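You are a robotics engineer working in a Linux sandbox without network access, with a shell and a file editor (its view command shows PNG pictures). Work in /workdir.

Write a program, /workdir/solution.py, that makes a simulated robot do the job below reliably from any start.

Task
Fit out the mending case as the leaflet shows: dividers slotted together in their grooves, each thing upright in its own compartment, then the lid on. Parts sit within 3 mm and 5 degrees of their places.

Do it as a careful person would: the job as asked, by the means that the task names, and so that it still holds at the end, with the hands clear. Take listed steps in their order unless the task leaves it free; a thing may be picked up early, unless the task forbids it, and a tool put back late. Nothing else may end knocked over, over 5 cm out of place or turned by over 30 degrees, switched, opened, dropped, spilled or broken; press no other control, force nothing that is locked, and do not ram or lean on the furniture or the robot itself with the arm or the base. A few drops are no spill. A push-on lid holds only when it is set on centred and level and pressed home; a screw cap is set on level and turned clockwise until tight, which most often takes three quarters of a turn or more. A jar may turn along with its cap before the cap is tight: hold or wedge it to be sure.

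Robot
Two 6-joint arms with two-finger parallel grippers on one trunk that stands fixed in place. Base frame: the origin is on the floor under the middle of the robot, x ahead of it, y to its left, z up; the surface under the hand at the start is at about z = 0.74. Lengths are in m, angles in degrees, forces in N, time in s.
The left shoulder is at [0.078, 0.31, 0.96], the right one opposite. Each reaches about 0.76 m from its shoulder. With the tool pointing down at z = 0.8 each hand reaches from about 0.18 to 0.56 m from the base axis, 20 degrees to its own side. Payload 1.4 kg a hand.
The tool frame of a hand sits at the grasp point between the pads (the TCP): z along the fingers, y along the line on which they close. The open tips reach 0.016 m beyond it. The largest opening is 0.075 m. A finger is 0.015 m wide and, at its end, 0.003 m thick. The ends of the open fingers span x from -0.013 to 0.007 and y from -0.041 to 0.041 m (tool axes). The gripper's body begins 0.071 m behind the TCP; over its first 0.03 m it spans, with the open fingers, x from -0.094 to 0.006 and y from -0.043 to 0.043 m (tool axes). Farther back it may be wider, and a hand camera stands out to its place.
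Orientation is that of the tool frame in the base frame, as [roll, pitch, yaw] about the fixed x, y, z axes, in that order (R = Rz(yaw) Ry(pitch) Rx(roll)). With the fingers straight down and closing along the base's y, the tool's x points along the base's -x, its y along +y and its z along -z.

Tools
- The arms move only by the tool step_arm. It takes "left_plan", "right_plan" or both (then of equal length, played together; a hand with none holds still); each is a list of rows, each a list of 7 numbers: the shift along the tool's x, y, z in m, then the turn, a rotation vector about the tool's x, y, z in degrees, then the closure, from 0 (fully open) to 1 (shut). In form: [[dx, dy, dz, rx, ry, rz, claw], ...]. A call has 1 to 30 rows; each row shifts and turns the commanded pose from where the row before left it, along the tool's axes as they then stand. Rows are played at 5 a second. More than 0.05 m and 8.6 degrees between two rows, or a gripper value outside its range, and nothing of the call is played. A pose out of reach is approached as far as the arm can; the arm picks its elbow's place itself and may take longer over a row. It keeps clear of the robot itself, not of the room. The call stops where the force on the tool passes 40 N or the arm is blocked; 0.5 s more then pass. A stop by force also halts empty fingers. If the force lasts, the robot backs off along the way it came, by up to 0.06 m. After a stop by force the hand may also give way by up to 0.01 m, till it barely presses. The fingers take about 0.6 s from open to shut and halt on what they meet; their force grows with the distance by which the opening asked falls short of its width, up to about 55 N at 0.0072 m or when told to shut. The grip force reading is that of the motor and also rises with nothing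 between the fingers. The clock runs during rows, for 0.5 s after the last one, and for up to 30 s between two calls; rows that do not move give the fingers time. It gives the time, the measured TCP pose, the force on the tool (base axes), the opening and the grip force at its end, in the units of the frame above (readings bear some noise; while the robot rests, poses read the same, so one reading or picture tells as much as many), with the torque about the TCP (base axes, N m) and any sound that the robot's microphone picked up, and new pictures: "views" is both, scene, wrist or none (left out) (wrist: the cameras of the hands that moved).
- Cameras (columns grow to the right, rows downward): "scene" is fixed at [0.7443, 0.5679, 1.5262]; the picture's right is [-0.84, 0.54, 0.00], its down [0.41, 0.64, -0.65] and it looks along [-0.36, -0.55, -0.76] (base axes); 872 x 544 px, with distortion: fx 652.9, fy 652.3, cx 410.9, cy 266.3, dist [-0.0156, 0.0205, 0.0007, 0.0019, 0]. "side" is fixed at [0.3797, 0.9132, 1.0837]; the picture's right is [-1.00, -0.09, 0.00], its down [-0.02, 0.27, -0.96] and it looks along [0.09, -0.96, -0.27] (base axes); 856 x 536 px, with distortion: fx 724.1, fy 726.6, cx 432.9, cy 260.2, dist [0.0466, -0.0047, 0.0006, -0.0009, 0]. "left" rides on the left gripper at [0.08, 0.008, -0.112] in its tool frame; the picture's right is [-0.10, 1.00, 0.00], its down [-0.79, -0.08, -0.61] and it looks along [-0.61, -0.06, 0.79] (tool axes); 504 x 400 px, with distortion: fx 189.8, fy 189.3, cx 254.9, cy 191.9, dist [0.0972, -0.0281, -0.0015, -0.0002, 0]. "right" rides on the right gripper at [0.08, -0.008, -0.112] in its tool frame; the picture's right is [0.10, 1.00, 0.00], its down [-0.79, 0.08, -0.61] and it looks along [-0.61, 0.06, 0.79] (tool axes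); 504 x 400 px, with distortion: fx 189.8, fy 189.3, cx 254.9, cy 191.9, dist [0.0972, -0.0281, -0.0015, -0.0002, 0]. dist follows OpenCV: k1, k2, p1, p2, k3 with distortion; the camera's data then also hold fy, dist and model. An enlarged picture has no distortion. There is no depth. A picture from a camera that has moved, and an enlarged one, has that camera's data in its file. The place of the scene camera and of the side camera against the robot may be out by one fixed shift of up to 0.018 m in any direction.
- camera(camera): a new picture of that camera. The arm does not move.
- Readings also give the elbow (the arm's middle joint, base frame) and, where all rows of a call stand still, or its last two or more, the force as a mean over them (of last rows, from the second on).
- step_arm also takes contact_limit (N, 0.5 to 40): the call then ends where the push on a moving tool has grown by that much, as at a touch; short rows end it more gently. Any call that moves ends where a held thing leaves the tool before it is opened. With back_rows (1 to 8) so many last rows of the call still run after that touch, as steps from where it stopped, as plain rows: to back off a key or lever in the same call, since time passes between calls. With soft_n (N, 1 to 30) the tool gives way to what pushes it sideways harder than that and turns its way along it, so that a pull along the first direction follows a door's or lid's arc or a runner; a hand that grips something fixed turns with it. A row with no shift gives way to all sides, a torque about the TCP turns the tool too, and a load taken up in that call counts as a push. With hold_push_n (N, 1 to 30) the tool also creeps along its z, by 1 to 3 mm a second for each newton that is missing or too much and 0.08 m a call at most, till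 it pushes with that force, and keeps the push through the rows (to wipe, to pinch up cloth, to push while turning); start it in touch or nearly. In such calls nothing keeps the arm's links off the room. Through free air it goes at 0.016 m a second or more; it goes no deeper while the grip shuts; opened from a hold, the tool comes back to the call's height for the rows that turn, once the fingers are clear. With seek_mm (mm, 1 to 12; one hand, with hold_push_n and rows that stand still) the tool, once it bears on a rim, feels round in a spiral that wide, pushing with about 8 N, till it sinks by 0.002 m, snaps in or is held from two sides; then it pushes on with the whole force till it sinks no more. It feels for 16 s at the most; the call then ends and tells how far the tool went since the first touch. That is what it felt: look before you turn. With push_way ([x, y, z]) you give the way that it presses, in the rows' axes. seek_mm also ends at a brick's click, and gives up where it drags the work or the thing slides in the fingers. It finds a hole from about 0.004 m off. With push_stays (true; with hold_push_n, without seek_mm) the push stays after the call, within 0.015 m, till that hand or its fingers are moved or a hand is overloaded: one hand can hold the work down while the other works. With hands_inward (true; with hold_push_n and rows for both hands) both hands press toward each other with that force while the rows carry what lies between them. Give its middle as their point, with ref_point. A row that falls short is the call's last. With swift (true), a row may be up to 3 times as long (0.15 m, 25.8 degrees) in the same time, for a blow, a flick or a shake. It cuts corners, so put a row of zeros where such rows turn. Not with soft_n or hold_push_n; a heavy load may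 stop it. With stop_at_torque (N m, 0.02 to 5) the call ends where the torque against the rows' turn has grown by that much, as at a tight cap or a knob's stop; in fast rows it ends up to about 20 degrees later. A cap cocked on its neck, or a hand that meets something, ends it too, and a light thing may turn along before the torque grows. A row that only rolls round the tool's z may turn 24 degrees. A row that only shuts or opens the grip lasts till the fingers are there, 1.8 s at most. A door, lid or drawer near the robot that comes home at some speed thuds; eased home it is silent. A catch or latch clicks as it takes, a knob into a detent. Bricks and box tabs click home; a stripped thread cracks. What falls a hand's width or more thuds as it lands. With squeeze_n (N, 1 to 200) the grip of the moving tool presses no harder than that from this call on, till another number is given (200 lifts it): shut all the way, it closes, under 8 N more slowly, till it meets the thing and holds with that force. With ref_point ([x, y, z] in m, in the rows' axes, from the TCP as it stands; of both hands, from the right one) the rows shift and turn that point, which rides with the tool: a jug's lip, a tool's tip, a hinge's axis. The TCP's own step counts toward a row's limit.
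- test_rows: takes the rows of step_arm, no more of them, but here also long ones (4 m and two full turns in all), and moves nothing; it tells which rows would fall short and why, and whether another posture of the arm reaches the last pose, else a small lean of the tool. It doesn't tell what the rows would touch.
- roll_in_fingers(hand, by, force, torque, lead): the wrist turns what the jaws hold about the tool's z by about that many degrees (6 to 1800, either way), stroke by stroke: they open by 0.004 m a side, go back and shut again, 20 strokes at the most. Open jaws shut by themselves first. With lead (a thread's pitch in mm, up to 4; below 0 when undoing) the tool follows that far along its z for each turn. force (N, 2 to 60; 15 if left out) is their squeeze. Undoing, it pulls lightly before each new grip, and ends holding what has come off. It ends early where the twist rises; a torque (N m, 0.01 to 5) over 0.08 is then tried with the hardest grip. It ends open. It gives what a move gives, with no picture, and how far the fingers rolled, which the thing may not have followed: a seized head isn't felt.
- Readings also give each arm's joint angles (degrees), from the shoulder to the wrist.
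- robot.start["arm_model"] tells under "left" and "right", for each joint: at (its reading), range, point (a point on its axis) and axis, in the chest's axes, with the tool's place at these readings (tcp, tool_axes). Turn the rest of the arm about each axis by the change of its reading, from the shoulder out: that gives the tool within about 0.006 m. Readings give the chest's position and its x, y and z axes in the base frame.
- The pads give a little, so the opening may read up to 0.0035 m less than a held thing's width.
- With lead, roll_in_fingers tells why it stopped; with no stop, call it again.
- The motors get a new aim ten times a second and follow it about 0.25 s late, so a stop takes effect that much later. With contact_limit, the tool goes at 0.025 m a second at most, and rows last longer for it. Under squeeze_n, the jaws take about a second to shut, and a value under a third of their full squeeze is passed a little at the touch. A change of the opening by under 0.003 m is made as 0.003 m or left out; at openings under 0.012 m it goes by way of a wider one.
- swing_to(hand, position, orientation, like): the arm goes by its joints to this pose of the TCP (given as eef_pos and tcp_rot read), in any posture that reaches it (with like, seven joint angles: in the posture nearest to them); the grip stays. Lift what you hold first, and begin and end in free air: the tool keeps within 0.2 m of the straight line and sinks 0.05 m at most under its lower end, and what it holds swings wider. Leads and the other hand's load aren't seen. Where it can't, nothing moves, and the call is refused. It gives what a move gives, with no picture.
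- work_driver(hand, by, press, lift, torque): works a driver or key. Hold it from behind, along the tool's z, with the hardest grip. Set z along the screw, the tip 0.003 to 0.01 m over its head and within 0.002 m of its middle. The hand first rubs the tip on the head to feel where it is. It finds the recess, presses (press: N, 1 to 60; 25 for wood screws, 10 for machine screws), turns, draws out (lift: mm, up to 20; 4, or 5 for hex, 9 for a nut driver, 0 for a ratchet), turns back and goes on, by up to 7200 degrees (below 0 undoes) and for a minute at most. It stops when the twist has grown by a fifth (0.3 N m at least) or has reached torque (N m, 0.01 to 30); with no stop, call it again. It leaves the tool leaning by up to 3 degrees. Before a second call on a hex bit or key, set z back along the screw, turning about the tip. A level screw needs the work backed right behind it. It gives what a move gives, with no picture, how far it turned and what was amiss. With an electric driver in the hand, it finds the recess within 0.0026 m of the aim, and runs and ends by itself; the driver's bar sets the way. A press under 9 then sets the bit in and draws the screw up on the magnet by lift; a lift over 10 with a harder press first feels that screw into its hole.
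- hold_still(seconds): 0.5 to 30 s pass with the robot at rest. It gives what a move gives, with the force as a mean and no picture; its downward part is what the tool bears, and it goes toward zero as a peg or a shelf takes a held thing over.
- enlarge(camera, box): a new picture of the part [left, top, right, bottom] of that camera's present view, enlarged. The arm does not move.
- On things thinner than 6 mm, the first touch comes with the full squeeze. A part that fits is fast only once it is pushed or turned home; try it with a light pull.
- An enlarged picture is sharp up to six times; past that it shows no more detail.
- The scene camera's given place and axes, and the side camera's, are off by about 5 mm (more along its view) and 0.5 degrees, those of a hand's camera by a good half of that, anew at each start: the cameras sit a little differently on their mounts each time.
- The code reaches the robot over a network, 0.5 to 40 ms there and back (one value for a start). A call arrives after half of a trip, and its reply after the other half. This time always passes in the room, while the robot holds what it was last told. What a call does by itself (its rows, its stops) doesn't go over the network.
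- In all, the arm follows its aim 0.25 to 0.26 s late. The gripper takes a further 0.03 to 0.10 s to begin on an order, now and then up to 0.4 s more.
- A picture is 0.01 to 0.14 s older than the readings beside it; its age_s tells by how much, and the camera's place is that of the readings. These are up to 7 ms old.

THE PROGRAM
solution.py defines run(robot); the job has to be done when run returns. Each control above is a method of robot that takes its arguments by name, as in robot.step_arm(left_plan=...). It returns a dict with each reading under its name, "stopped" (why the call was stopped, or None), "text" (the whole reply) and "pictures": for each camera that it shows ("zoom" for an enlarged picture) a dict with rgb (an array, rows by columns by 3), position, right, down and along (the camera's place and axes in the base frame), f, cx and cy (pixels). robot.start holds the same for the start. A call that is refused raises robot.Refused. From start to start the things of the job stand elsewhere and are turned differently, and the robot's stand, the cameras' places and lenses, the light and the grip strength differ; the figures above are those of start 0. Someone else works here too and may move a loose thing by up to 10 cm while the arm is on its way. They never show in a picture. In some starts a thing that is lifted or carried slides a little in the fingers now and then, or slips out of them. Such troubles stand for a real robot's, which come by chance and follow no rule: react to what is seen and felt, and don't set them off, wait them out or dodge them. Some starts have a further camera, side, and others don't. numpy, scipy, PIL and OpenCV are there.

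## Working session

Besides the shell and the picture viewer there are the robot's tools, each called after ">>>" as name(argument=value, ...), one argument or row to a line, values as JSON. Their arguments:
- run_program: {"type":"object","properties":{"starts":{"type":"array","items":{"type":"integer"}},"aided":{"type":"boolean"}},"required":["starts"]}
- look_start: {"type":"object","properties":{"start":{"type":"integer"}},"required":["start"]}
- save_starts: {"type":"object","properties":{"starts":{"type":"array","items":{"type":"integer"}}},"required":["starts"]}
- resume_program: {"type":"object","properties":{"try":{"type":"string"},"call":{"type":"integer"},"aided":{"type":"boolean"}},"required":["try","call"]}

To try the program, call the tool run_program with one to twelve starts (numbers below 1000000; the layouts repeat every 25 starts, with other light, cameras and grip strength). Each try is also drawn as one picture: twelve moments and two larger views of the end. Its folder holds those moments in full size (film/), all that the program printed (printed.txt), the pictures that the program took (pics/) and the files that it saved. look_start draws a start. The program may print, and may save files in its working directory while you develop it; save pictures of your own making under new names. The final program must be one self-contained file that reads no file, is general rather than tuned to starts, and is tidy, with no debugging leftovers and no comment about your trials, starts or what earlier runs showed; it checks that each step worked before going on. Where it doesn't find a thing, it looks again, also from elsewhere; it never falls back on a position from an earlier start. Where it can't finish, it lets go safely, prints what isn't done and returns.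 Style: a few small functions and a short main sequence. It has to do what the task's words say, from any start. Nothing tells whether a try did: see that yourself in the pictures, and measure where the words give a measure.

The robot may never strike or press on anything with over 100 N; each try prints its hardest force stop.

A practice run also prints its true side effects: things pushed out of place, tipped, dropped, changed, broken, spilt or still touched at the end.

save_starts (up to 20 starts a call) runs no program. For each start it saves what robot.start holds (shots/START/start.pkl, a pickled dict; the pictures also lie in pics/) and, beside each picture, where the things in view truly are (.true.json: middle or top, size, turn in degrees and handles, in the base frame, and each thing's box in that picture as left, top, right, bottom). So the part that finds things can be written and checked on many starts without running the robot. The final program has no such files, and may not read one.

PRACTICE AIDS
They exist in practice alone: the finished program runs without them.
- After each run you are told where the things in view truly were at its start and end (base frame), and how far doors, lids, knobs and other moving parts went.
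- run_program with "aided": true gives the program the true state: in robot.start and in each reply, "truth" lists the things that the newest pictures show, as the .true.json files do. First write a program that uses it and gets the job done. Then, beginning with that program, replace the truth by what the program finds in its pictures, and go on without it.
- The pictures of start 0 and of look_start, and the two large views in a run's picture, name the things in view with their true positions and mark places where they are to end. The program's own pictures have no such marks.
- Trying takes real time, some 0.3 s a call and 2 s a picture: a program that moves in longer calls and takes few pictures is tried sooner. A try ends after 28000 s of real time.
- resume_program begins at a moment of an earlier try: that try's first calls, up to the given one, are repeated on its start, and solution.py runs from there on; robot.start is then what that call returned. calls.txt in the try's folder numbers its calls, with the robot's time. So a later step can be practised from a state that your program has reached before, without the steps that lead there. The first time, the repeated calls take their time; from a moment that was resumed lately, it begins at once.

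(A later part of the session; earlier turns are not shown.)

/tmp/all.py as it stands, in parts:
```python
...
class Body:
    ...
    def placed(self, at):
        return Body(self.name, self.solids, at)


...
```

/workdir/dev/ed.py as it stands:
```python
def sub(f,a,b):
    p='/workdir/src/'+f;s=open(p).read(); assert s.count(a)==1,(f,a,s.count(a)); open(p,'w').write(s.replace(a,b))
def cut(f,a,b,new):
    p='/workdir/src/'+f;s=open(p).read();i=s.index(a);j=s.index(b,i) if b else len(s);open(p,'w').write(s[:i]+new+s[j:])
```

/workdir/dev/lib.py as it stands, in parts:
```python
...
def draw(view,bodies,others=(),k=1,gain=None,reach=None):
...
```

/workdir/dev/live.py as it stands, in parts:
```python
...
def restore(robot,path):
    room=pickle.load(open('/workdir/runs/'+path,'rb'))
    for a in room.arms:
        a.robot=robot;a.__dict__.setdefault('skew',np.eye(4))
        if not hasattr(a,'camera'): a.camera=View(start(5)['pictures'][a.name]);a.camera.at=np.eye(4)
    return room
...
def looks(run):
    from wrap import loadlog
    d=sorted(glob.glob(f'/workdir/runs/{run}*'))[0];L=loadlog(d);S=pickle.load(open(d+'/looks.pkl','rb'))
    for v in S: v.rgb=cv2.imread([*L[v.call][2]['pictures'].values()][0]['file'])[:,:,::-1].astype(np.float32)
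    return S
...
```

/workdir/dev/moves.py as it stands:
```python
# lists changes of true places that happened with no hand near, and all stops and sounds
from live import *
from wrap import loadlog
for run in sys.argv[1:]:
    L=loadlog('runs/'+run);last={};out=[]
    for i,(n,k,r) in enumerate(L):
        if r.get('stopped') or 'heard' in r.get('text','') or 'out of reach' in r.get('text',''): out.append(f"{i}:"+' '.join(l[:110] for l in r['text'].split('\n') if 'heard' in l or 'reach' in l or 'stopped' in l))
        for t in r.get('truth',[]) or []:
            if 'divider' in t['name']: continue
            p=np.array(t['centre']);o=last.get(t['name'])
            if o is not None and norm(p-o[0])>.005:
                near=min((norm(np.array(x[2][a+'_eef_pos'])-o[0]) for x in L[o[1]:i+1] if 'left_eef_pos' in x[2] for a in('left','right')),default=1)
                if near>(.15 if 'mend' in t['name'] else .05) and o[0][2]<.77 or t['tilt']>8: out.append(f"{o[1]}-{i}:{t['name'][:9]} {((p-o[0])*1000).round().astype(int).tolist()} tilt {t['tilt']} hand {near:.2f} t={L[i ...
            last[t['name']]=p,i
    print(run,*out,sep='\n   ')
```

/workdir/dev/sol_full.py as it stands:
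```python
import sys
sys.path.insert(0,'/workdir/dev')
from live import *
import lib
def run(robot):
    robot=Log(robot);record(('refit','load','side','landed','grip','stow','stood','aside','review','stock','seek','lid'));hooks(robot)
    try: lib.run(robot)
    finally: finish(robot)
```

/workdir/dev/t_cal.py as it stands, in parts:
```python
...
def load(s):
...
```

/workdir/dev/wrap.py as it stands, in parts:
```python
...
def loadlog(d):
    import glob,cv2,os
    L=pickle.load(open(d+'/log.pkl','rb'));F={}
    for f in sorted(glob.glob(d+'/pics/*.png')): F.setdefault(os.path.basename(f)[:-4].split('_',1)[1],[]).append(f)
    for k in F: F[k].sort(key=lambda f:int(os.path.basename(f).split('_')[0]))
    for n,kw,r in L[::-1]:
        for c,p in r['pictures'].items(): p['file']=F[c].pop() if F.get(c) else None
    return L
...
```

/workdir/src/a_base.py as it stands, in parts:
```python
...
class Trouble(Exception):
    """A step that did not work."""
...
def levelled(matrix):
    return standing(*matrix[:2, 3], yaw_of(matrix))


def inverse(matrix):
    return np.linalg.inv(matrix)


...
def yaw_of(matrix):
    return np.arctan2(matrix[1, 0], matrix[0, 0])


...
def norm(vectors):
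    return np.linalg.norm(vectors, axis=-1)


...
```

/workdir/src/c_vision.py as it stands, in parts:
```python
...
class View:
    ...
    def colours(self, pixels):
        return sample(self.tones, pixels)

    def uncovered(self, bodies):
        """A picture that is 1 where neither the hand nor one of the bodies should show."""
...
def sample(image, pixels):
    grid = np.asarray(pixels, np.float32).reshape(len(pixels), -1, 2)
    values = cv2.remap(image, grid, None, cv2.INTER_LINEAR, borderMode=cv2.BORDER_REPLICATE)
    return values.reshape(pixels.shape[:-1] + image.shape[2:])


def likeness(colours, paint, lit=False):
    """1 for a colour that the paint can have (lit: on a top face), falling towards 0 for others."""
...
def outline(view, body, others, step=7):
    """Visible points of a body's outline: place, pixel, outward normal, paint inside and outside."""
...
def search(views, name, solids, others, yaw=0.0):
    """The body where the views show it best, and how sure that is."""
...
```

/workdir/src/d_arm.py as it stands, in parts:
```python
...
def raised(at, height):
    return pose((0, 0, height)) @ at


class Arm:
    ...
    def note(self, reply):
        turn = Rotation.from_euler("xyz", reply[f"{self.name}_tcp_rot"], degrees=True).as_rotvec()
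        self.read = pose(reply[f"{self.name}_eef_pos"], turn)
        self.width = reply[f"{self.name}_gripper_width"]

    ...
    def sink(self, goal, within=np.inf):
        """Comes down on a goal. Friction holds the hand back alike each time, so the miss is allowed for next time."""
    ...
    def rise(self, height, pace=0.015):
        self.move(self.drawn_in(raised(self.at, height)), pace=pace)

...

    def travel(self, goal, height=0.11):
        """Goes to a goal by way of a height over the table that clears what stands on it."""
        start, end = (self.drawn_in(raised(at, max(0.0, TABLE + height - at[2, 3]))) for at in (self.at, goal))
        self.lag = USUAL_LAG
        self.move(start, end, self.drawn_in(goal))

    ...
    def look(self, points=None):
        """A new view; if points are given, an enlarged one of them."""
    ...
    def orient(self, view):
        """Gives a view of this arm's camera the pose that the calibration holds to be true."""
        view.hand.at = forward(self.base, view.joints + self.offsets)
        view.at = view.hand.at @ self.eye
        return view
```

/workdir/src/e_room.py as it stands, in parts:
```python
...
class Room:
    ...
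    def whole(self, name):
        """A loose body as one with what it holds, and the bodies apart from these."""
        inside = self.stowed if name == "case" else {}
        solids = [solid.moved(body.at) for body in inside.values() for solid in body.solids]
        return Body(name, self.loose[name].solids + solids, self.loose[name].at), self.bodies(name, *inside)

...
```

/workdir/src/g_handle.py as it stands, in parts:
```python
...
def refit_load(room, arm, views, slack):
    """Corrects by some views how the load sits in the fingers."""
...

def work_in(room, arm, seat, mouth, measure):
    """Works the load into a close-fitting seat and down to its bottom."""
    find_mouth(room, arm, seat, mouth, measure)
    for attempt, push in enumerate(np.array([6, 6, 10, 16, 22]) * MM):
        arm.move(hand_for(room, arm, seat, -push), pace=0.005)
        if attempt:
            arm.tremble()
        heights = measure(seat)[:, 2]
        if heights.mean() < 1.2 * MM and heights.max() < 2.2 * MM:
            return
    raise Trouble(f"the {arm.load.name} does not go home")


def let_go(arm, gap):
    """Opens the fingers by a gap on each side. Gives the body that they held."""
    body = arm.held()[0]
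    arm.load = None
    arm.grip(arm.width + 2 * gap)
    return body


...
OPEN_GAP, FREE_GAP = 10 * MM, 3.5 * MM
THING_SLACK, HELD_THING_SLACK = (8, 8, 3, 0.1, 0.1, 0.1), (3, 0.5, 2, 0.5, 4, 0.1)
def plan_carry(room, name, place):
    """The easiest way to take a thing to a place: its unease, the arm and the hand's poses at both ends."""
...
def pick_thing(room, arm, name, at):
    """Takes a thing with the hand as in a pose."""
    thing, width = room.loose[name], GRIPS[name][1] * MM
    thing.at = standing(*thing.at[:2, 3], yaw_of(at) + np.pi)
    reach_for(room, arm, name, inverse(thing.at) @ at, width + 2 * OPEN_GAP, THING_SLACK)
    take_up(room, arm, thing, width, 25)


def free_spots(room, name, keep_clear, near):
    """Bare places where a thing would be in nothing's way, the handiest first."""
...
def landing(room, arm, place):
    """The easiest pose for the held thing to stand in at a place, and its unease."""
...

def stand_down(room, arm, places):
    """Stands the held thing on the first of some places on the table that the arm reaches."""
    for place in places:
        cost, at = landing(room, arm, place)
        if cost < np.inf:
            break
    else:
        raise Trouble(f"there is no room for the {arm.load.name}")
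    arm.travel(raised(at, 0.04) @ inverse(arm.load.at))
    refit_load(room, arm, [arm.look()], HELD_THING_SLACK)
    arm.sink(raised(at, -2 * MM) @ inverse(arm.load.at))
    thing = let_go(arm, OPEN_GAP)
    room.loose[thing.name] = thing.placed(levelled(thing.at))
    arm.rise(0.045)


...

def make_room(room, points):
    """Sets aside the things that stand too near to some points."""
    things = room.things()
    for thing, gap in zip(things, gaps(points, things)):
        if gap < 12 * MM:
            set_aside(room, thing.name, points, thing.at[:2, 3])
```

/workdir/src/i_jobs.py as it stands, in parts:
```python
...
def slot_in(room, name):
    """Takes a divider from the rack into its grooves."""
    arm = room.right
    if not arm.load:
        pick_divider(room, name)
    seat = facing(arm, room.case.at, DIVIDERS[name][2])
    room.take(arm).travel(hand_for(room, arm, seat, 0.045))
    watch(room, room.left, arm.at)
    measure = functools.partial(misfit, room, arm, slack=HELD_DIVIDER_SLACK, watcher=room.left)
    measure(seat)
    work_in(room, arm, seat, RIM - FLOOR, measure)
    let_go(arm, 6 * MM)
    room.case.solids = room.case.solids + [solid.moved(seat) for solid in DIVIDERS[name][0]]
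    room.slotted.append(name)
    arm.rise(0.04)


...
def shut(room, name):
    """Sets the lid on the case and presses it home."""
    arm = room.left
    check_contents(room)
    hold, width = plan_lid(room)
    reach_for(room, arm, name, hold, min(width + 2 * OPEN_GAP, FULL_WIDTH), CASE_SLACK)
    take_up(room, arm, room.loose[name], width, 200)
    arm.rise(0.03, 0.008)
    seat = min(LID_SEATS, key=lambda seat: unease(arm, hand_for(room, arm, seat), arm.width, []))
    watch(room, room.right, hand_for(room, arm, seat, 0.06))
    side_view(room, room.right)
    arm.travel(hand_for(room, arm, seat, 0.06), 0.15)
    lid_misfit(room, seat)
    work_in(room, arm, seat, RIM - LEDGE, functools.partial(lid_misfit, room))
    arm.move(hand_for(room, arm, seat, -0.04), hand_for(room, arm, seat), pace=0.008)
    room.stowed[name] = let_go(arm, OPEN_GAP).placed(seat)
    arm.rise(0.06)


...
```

```bash
cd /workdir; grep -E 'lid' runs/034_start117/notes.txt | head -8; echo; grep -E 'lid' runs/034_start112/notes.txt | head -5;  grep -E 'lid' runs/033_start112/notes.txt | head -3; dev/py dev/moves.py 034_start110 034_start112 034_start117 034_start118 034_start119 034_start120; dev/py - <<'EOF'
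from live import *
ims=[]
for run,idx in (('033_start112',(1,6,22,24,26,30)),('034_start117',(1,6,172,174,176,182))):
    S=looks(run);row=[]
    for i in idx:
        v=S[i];v.white=[w.white for w in S if w.white is not None and w.arm==v.arm][0]
        room=restore(None,run+'/room_s1.pkl')
        if i<18: getattr(room,v.arm).orient(v)
        row.append(cv2.resize(draw(v,[room.loose['lid']]),(380,300),interpolation=cv2.INTER_AREA))
    ims.append(np.hstack(row))
cv2.imwrite('view/a.png',np.vstack(ims))
EOF
```

```text
[17] seek lid 0 0.69 [0.579 0.249 0.74 ]
[182] refit lid [-1.9 -1.9 -1. ] [-0.116  0.116 -0.553] 0.28 0.20
[190] stock lid [-5.1  2.  -0. ] 0.15
[190] seek lid 0 0.58 [0.569 0.219 0.74 ]
[207] refit lid [ 5.1  0.2 -1.1] [0.448 0.141 0.028] 0.98 0.86
[208] refit lid [ 0.7   -0.085  0.275] [0.24 0.14 0.13] 0.92 0.80
[208] grip lid 15.60
[210] load lid [-5.1 -1.3 -0.6] [-0.271  0.235  0.044] 0.90

[17] seek lid 0 0.64 [0.56  0.331 0.74 ]
[187] refit lid [ 1.3 -1.4  0.5] [ 0.122  0.105 -0.214] 1.00 0.87
[188] refit lid [ 5.1 -0.2 -0.2] [-0.666 -0.122  0.095] 1.00 0.82
[189] refit lid [ 0.6  1.1 -0. ] [ 0.028 -0.01   0.106] 0.92 0.77
[189] grip lid 15.50
[17] seek lid 0 0.61 [0.56 0.33 0.74]
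[191] refit lid [ 5.5 -0.1  5.2] [-0.418 -0.789  0.57 ] 0.10 0.05
034_start110
034_start112
034_start117
034_start118
034_start119
034_start120
```

View /workdir/view/a.png

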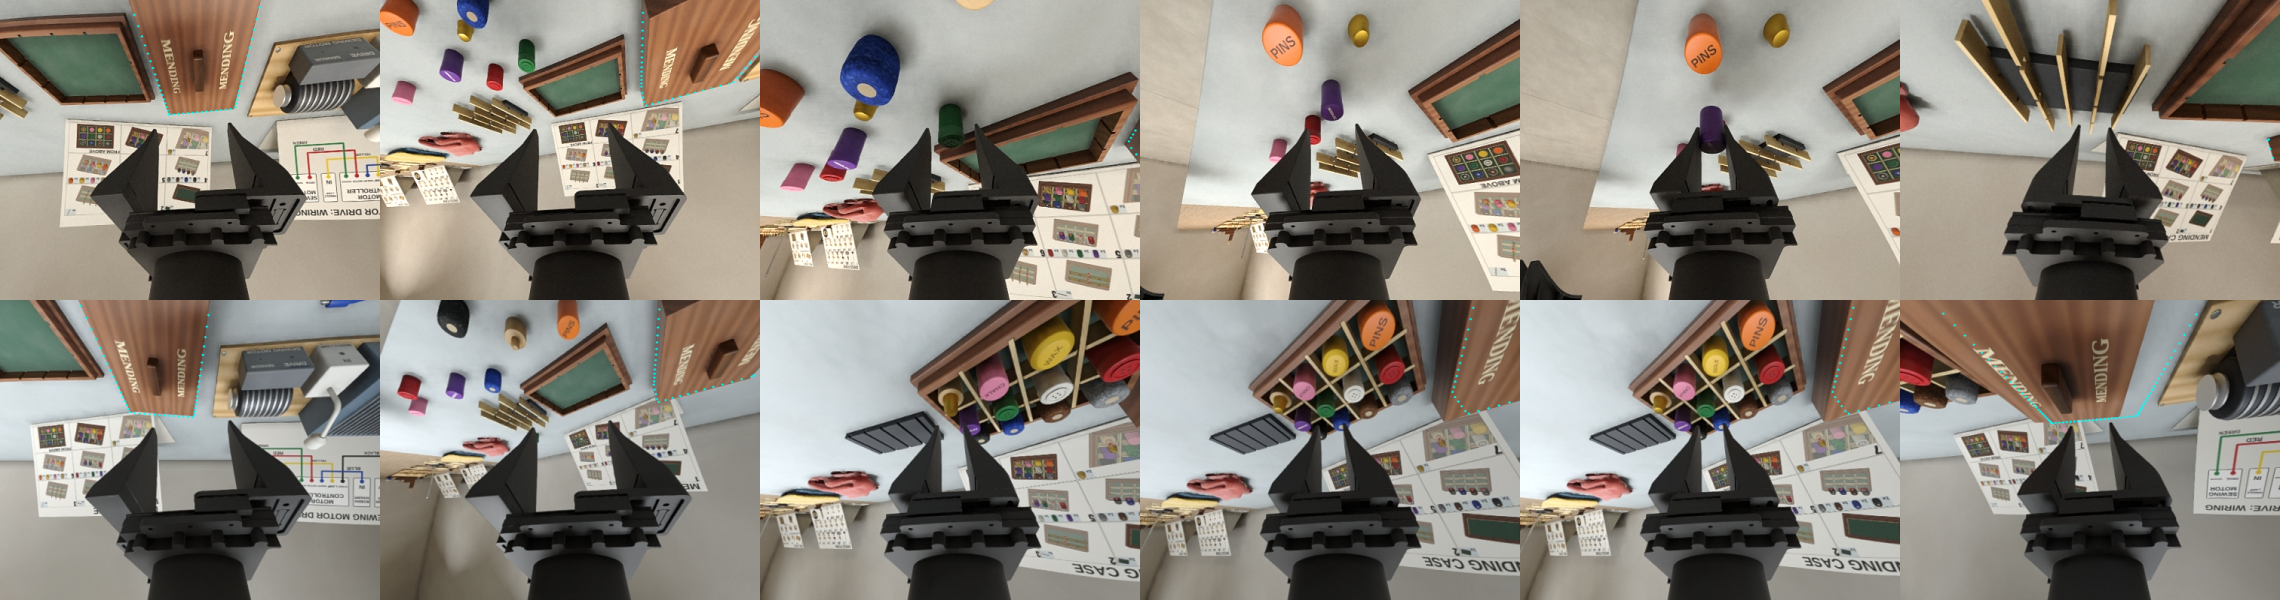

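```bash
cd /workdir; dev/py - <<'EOF'
from live import *
from wrap import loadlog
for run in ('033_start112','034_start117'):
    S=looks(run);L=loadlog('runs/'+run);l=restore(None,run+'/room_s1.pkl').loose['lid'];print(run,l.at[:3,3])
    out=[]
    for i,v in enumerate(S[18:185],18):
        if v.lens.any() and v.white is not None:
            o=outline(v,l,[b for b in v.bodies if b.name!='lid'])
            if o and len(o[0])>10:
                f,s=fit([v],l,[b for b in v.bodies if b.name!='lid'],(8,8,3,1,1,3));out.append('%d(%d):%.1f'%(i,v.call,s))
    print(*out)
    near=[(i,a,norm(np.array(r[a+'_eef_pos'])-l.at[:3,3]-(0,0,.035))) for i,(n,k,r) in enumerate(L) if 'left_eef_pos' in r for a in('left','right')]
    print([(i,a[0],round(float(d),3)) for i,a,d in near if d<.15 and i<520][:60])
EOF
```

```text
033_start112 [0.56 0.33 0.74]
18(43):0.9 19(46):0.9 20(49):0.7 21(57):1.0 23(63):0.7 32(102):0.6 34(108):0.8 36(111):0.8 38(118):0.8 40(125):0.8 42(131):0.8 44(138):0.7 46(143):0.7 48(149):0.7 50(155):0.8 52(161):0.8 54(165):0.8 56(168):0.8 58(172):0.8 63(190):0.8 65(193):0.8 67(198):0.8 69(203):0.8 71(207):0.9 75(223):0.9 77(227):0.9 79(231):0.9 81(236):0.9 83(239):0.9 85(243):0.8 89(259):0.8 91(262):0.8 93(267):0.8 95(272):0.8 97(276):0.8 101(292):1.0 103(296):0.9 105(300):0.9 107(304):0.9 109(309):0.9 111(313):0.9 113(322):0.1 114(325):0.1 115(328):0.3 116(333):0.2 118(337):0.3 119(340):0.3 120(343):0.0 121(348):0.1 123(356):0.0 138(398):0.3 139(403):0.3 141(407):0.2 142(410):0.2 143(413):0.2 144(418):0.2 146(422):0.1 147(425):0.2 148(428):0.3 149(433):0.3 153(445):0.1 154(450):0.1 158(462):0.1 159(467):0.2 161(471):0.3 162(474):0.4 163(477):0.0 164(482):0.0 166(488):0.2 167(491):0.1 168(494):0.1 169(500):0.1 171(504):0.3 172(507):0.2 173(510):0.1 174(515):0.1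 176(524):0.1 180(534):0.1 181(539):0.1 183(544):0.0
[]
034_start117 [0.58 0.25 0.74]
23(67):0.5 25(71):0.7 27(77):0.7 29(82):0.5 31(86):0.8 35(102):0.4 37(105):0.8 39(109):0.8 41(113):0.6 45(129):0.3 47(132):0.5 49(137):0.5 51(140):0.5 53(143):0.5 55(147):0.5 57(152):0.2 59(157):0.5 61(161):0.6 65(177):0.3 67(182):0.4 69(187):0.4 71(191):0.4 76(209):0.4 78(213):0.3 80(217):0.3 82(221):0.3 84(225):0.4 86(229):0.4 88(233):0.4 90(237):0.3 92(241):0.5 94(249):0.4 95(252):0.4 96(254):0.5 97(257):0.4 98(262):0.3 100(271):0.4 102(282):0.4 104(286):0.3 105(289):0.3 106(292):0.2 107(299):0.2 109(305):0.3 110(308):0.3 111(311):0.5 112(316):0.5 114(320):0.4 117(328):0.3 118(334):0.6 120(342):0.7 125(357):0.2 126(362):0.3 128(366):0.3 129(369):0.3 130(371):0.3 131(373):0.3 132(376):0.3 133(381):0.3 137(393):0.6 138(398):0.7 140(408):0.6 142(412):0.3 143(415):0.6 144(418):0.3 145(424):0.4 147(430):0.4 148(433):0.3 149(436):0.3 150(441):0.4 152(448):0.5 153(451):0.5 154(454):0.4 155(459):0.4 159(469):0.4 160(474):0.4 164(484):0.3 165(489):0.3 167(497):0.5 169(503):0.3 170(506):0.2 174(517):0.2 176(519):0.2 178(524):0.4 180(526):0.3 182(532):0.3 183(534):0.3 184(536):0.2
[(258, 'l', 0.147), (259, 'l', 0.147), (260, 'l', 0.147), (264, 'l', 0.147), (265, 'l', 0.147), (266, 'l', 0.146), (267, 'l', 0.145), (268, 'l', 0.145), (269, 'l', 0.145), (273, 'l', 0.144), (274, 'l', 0.143), (275, 'l', 0.145), (276, 'l', 0.145), (277, 'l', 0.145), (278, 'l', 0.144), (279, 'l', 0.144), (280, 'l', 0.144)]
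```

```bash
cd /workdir; dev/py - <<'EOF'
from live import *
from wrap import loadlog
L=loadlog('runs/033_start112')
for i in range(313,326):
    n,k,r=L[i]
    print(i,n,[(a,len(k[a])) for a in k if 'plan' in a],r.get('t'),r.get('left_eef_pos'),r.get('left_tcp_rot'),r.get('left_ft_force'),r.get('right_eef_pos'))
S=looks('033_start112');room=restore(None,'033_start112/room_s22.pkl');w,O=room.whole('lid');f,s=search(S[192:200],'lid',LID,O,yaw_of(w.at));print(yaw_of(w.at)/DEG,yaw_of(f.at)/DEG)
print([yaw_of(restore(None,'034_start117/room_%s.pkl'%t).loose['lid'].at)/DEG for t in('s1','s23')])
l=restore(None,'033_start112/room_s1.pkl').loose['lid']
row=[cv2.resize(draw(S[i],[l]),(380,300),interpolation=cv2.INTER_AREA) for i in(111,112,113,114,115)]
S=looks('034_start117');l=restore(None,'034_start117/room_s1.pkl').loose['lid']
row2=[cv2.resize(draw(S[i],[l]),(380,300),interpolation=cv2.INTER_AREA) for i in(90,94,98,104,109)]
cv2.imwrite('view/a.png',np.vstack([np.hstack(row),np.hstack(row2)]))
EOF
```

```text
313 camera [] None None None None None
314 enlarge [] None None None None None
315 step_arm [('right_plan', 2)] 551.2 [0.3574, 0.2117, 0.9569] [-178.7, 32.6, 134.6] [1.0, -0.1, 1.0] [0.4894, 0.041, 0.7771]
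316 step_arm [('right_plan', 5)] 552.7 [0.3574, 0.2117, 0.9569] [-178.7, 32.6, 134.6] [-0.7, -0.2, -0.2] [0.4875, 0.0396, 0.8096]
317 step_arm [('right_plan', 30)] 561.1 [0.3573, 0.2117, 0.9568] [-178.7, 32.6, 134.6] [0.2, 0.2, 1.0] [0.2371, -0.4499, 0.9274]
318 step_arm [('right_plan', 1)] 561.8 [0.3573, 0.2117, 0.9568] [-178.7, 32.6, 134.6] [-0.2, -1.2, -0.1] [0.2371, -0.4499, 0.9274]
319 swing_to [] 562.5 [0.3573, 0.2117, 0.9568] [-178.7, 32.6, 134.6] [0.2, 0.1, -0.4] [0.2195, -0.4493, 0.9299]
320 step_arm [('left_plan', 2)] 563.6 [0.3575, 0.2123, 0.9566] [-178.9, 32.5, 134.1] [-0.7, -0.5, 0.0] [0.2195, -0.4498, 0.9297]
321 step_arm [('left_plan', 15)] 567.2 [0.4016, 0.2825, 0.8235] [179.5, 17.9, 177.0] [-1.5, -0.2, 1.2] [0.2195, -0.4498, 0.9298]
322 camera [] None None None None None
323 step_arm [('left_plan', 3)] 568.6 [0.4011, 0.2829, 0.8217] [179.5, 17.7, 177.0] [-0.8, 0.1, 0.5] [0.2195, -0.4498, 0.9298]
324 step_arm [('left_plan', 10)] 571.1 [0.4034, 0.2833, 0.7777] [179.5, 17.9, 177.2] [0.1, 0.1, 0.9] [0.2193, -0.4498, 0.9299]
325 camera [] None None None None None
-1.818098229923685 1.6169776494996966
[np.float64(-9.681134088981691), np.float64(-9.834162191428785)]
```

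View /workdir/view/a.png

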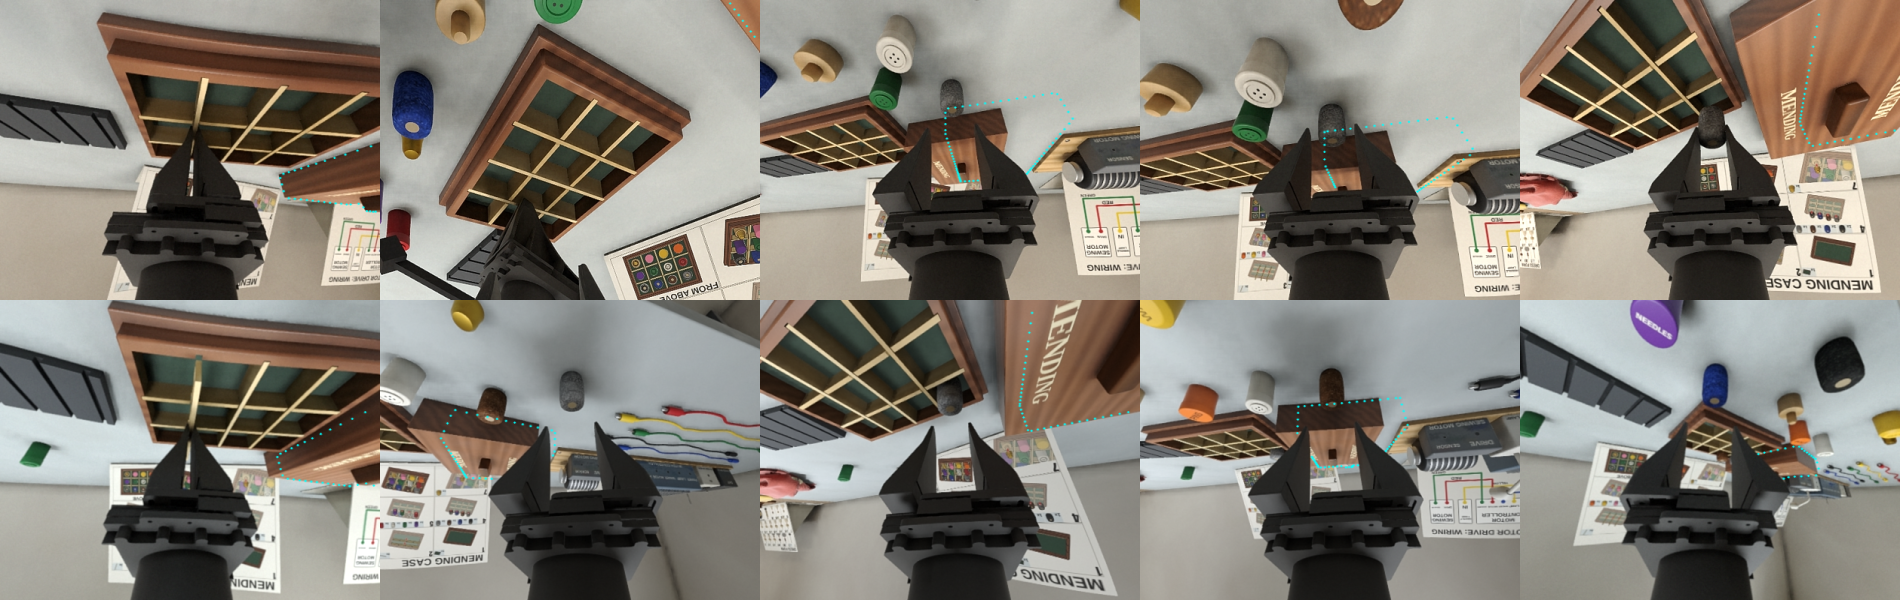

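```bash
cd /workdir; cat > dev/an_notes.py <<'EOF'
import re,sys,glob,numpy as np,collections
np.set_printoptions(precision=1,suppress=True,linewidth=200)
def nums(s): return [float(x) for x in re.findall(r'-?\d+\.\d*(?:e-?\d+)?',s)]
low=collections.defaultdict(list)
for d in sorted(sum([glob.glob('/workdir/runs/'+p+'*') for p in sys.argv[1:]],[])):
    out=[];rev={};regr=0;first=True;nl=0
    for l in open(d+'/notes.txt'):
        m=re.match(r'\[(\d+)\] (\w+) ([a-z ]*)(.*)',l)
        if not m: continue
        i,k,name,rest=m.groups();name=name.strip();x=nums(rest)
        if k=='grip': first=True
        if k=='load':
            low['load '+name.split()[-1]].append(x[-1])
            if name!='lid' and (np.linalg.norm(x[:3])>4.5 or np.linalg.norm(x[3:6])>3.5): out.append(f'{i}:{name} {np.array(x[:6])}')
        if k in('stood','review','refit'): low[k+' '+name].append(x[-1])
        if k=='seek': low['seek '+name].append(x[0])
        if k=='stood': regr+=1
        if k=='review': rev[name]=np.hypot(*x[:2])
        if k=='landed': nl+=1
    w=max(rev,key=rev.get) if rev else None
    print(d[-12:],'placings',regr,'landings',nl,'worst',w,'%.1f'%rev[w] if w else '',*out)
for kind in('seek','refit','load','stood','review'): print(kind,*['%s %.2f/%.2f;'%(k[len(kind):],min(v),np.median(v)) for k,v in low.items() if k.startswith(kind)])
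EOF
python3 dev/an_notes.py 033 034 || dev/py dev/an_notes.py 033 034
```

```text
033_start110 placings 0 landings 0 worst None 
033_start111 placings 18 landings 14 worst blue wool 1.5
033_start112 placings 15 landings 18 worst chalk 1.3
033_start113 placings 18 landings 13 worst stand 1.5
033_start115 placings 20 landings 11 worst red button tube 1.4
033_start116 placings 19 landings 20 worst brown wool 1.9
034_start110 placings 18 landings 12 worst brown wool 1.6
034_start112 placings 15 landings 17 worst grey wool 1.8
034_start117 placings 18 landings 17 worst black wool 1.8
034_start118 placings 18 landings 17 worst white button tube 1.8
034_start119 placings 16 landings 13 worst chalk 1.9
034_start120 placings 19 landings 8 worst green button tube 2.3
seek  lid 0.52/0.58;  rack 0.31/0.71;  grey wool 0.67/0.79;  brown wool 0.69/0.83;  blue wool 0.35/0.56;  black wool 0.63/0.86;  red button tube 0.57/0.68;  white button tube 0.67/0.81;  green button tube 0.58/0.71;  needle case 0.62/0.69;  pin pot 0.56/0.65;  wax 0.61/0.80;  chalk 0.54/0.73;  stand 0.61/0.73;  thimble 0.25/0.62;
refit  black wool 0.70/0.92;  green button tube 0.71/0.81;  chalk 0.43/0.62;  stand 0.51/0.69;  case 0.52/0.82;  rack 0.60/0.77;  grey wool 0.62/0.87;  brown wool 0.73/0.92;  blue wool 0.77/0.89;  red button tube 0.54/0.76;  white button tube 0.40/0.64;  needle case 0.53/0.65;  pin pot 0.56/0.75;  wax 0.46/0.86;  thimble 0.33/0.73;  lid 0.05/0.59;
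load  wool 0.62/0.86;  tube 0.58/0.94;  chalk 0.79/0.92;  stand 0.79/0.90;  divider 0.54/0.78;  case 0.72/0.93;  pot 0.67/0.80;  wax 0.75/0.89;  thimble 0.83/0.94;  lid 0.49/0.71;
stood  grey wool 0.56/0.72;  brown wool 0.63/0.77;  blue wool 0.67/0.80;  black wool 0.75/0.78;  red button tube 0.52/0.59;  white button tube 0.38/0.56;  green button tube 0.49/0.58;  needle case 0.38/0.47;  pin pot 0.41/0.46;  wax 0.44/0.59;  chalk 0.36/0.44;  stand 0.41/0.51;  thimble 0.51/0.65;
review  grey wool 0.68/0.82;  brown wool 0.65/0.81;  blue wool 0.67/0.81;  black wool 0.71/0.83;  red button tube 0.61/0.70;  white button tube 0.52/0.59;  green button tube 0.43/0.52;  needle case 0.38/0.44;  pin pot 0.47/0.65;  wax 0.50/0.67;  chalk 0.47/0.57;  stand 0.48/0.62;  thimble 0.51/0.58;
```

```bash
cd /workdir; python3 - <<'EOF'
import sys;sys.path.insert(0,'dev')
from ed import *
sub('g_handle.py','''        heights = measure(seat)[:, 2]
        if heights.mean() < 1.2 * MM and heights.max() < 2.2 * MM:
''','''        heights = measure(seat)[:, 2]
        if max(heights.mean(), heights.max() - MM) < home + 0.4 * MM * attempt:
''')
sub('g_handle.py','''def work_in(room, arm, seat, mouth, measure):
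    """Works the load into a close-fitting seat and down to its bottom."""''','''def work_in(room, arm, seat, mouth, home, measure):
    """Works the load into a close-fitting seat, until it is seen less than a height (home) over its bottom."""''')
sub('i_jobs.py','RIM - FLOOR, measure','RIM - FLOOR, 1.2 * MM, measure')
sub('i_jobs.py','RIM - LEDGE, functools','RIM - LEDGE, 2 * MM, functools')
sub('d_arm.py','def travel(self, goal, height=0.11)','def travel(self, goal, height=0.125)')
cut('g_handle.py','def stand_down(','def make_room(','''def looks_bare(room, view, place):
    """Tells whether a view shows nothing but the table round a place."""
    pixels = view.pixels(place + np.mgrid[-20:21:5, -20:21:5, :1].reshape(3, -1).T * MM)
    shown = sample(view.uncovered(room.bodies()), pixels[:, None])[:, 0] > 0.5
    note("bare", shown.sum(), (likeness(view.colours(pixels[:, None])[shown], "table") < 0.2).sum())
    return (likeness(view.colours(pixels[:, None])[shown], "table") < 0.2).sum() < 8


def stand_down(room, arm, places):
    """Stands the held thing on the first of some places on the table that the arm reaches and sees to be bare."""
    for place in places:
        cost, at = landing(room, arm, place)
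        if cost == np.inf:
            continue
        arm.travel(raised(at, 0.055) @ inverse(arm.load.at))
        view = arm.look()
        refit_load(room, arm, [view], HELD_THING_SLACK)
        if looks_bare(room, view, place):
            arm.sink(raised(at, -2 * MM) @ inverse(arm.load.at))
            thing = let_go(arm, OPEN_GAP)
            room.loose[thing.name] = thing.placed(levelled(thing.at))
            arm.rise(0.045)
            return
    raise Trouble(f"there is no room for the {arm.load.name}")


def set_aside(room, name, keep_clear, near):
    """Moves a thing to a free place of the table near a point."""
    places = free_spots(room, name, keep_clear, near)
    for i, place in enumerate(places):
        cost, arm, first, _ = plan_carry(room, name, place)
        if cost < np.inf:
            note("aside", name, place, cost, arm.name)
            pick_thing(room, arm, name, first)
            return stand_down(room, arm, places[i:])
    raise Trouble(f"there is no room to set the {name} aside")


''')
EOF
sed -i "s/'seek','lid'/'seek','lid','bare'/" dev/sol_full.py; cp dev/sol_full.py solution.py
dev/py - <<'EOF'
from live import *
import lib,re
# the bare test on recorded views: true spots, and spots where a thing stands
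for run in('034_start110','034_start119','033_start111','033_start116'):
    S=looks(run);N=open('runs/'+run+'/notes.txt').read()
    for m in re.finditer(r'\[(\d+)\] aside ([a-z ]+) \[(.*?)\]',N):
        i=int(m[1]);p=np.array(m[3].split(),float)
        v=next(v for v in S[i+1:] if m[2] in v.load)
        class R:
            def bodies(s): return v.bodies
        print(run[-3:],m[2],end=' ');looks_bare(R(),v,p)
EOF
```

```text
110 brown wool bare 78 0
110 blue wool bare 78 0
110 white button tube bare 81 0
110 pin pot bare 75 0
110 chalk bare 81 0
110 thimble bare 81 0
119 grey wool bare 79 0
119 blue wool bare 81 0
119 black wool bare 81 0
119 stand bare 76 0
111 black wool bare 79 0
111 green button tube bare 79 0
111 chalk bare 76 0
111 chalk bare 76 0
111 stand bare 76 0
116 red button tube bare 81 0
116 pin pot bare 68 0
```

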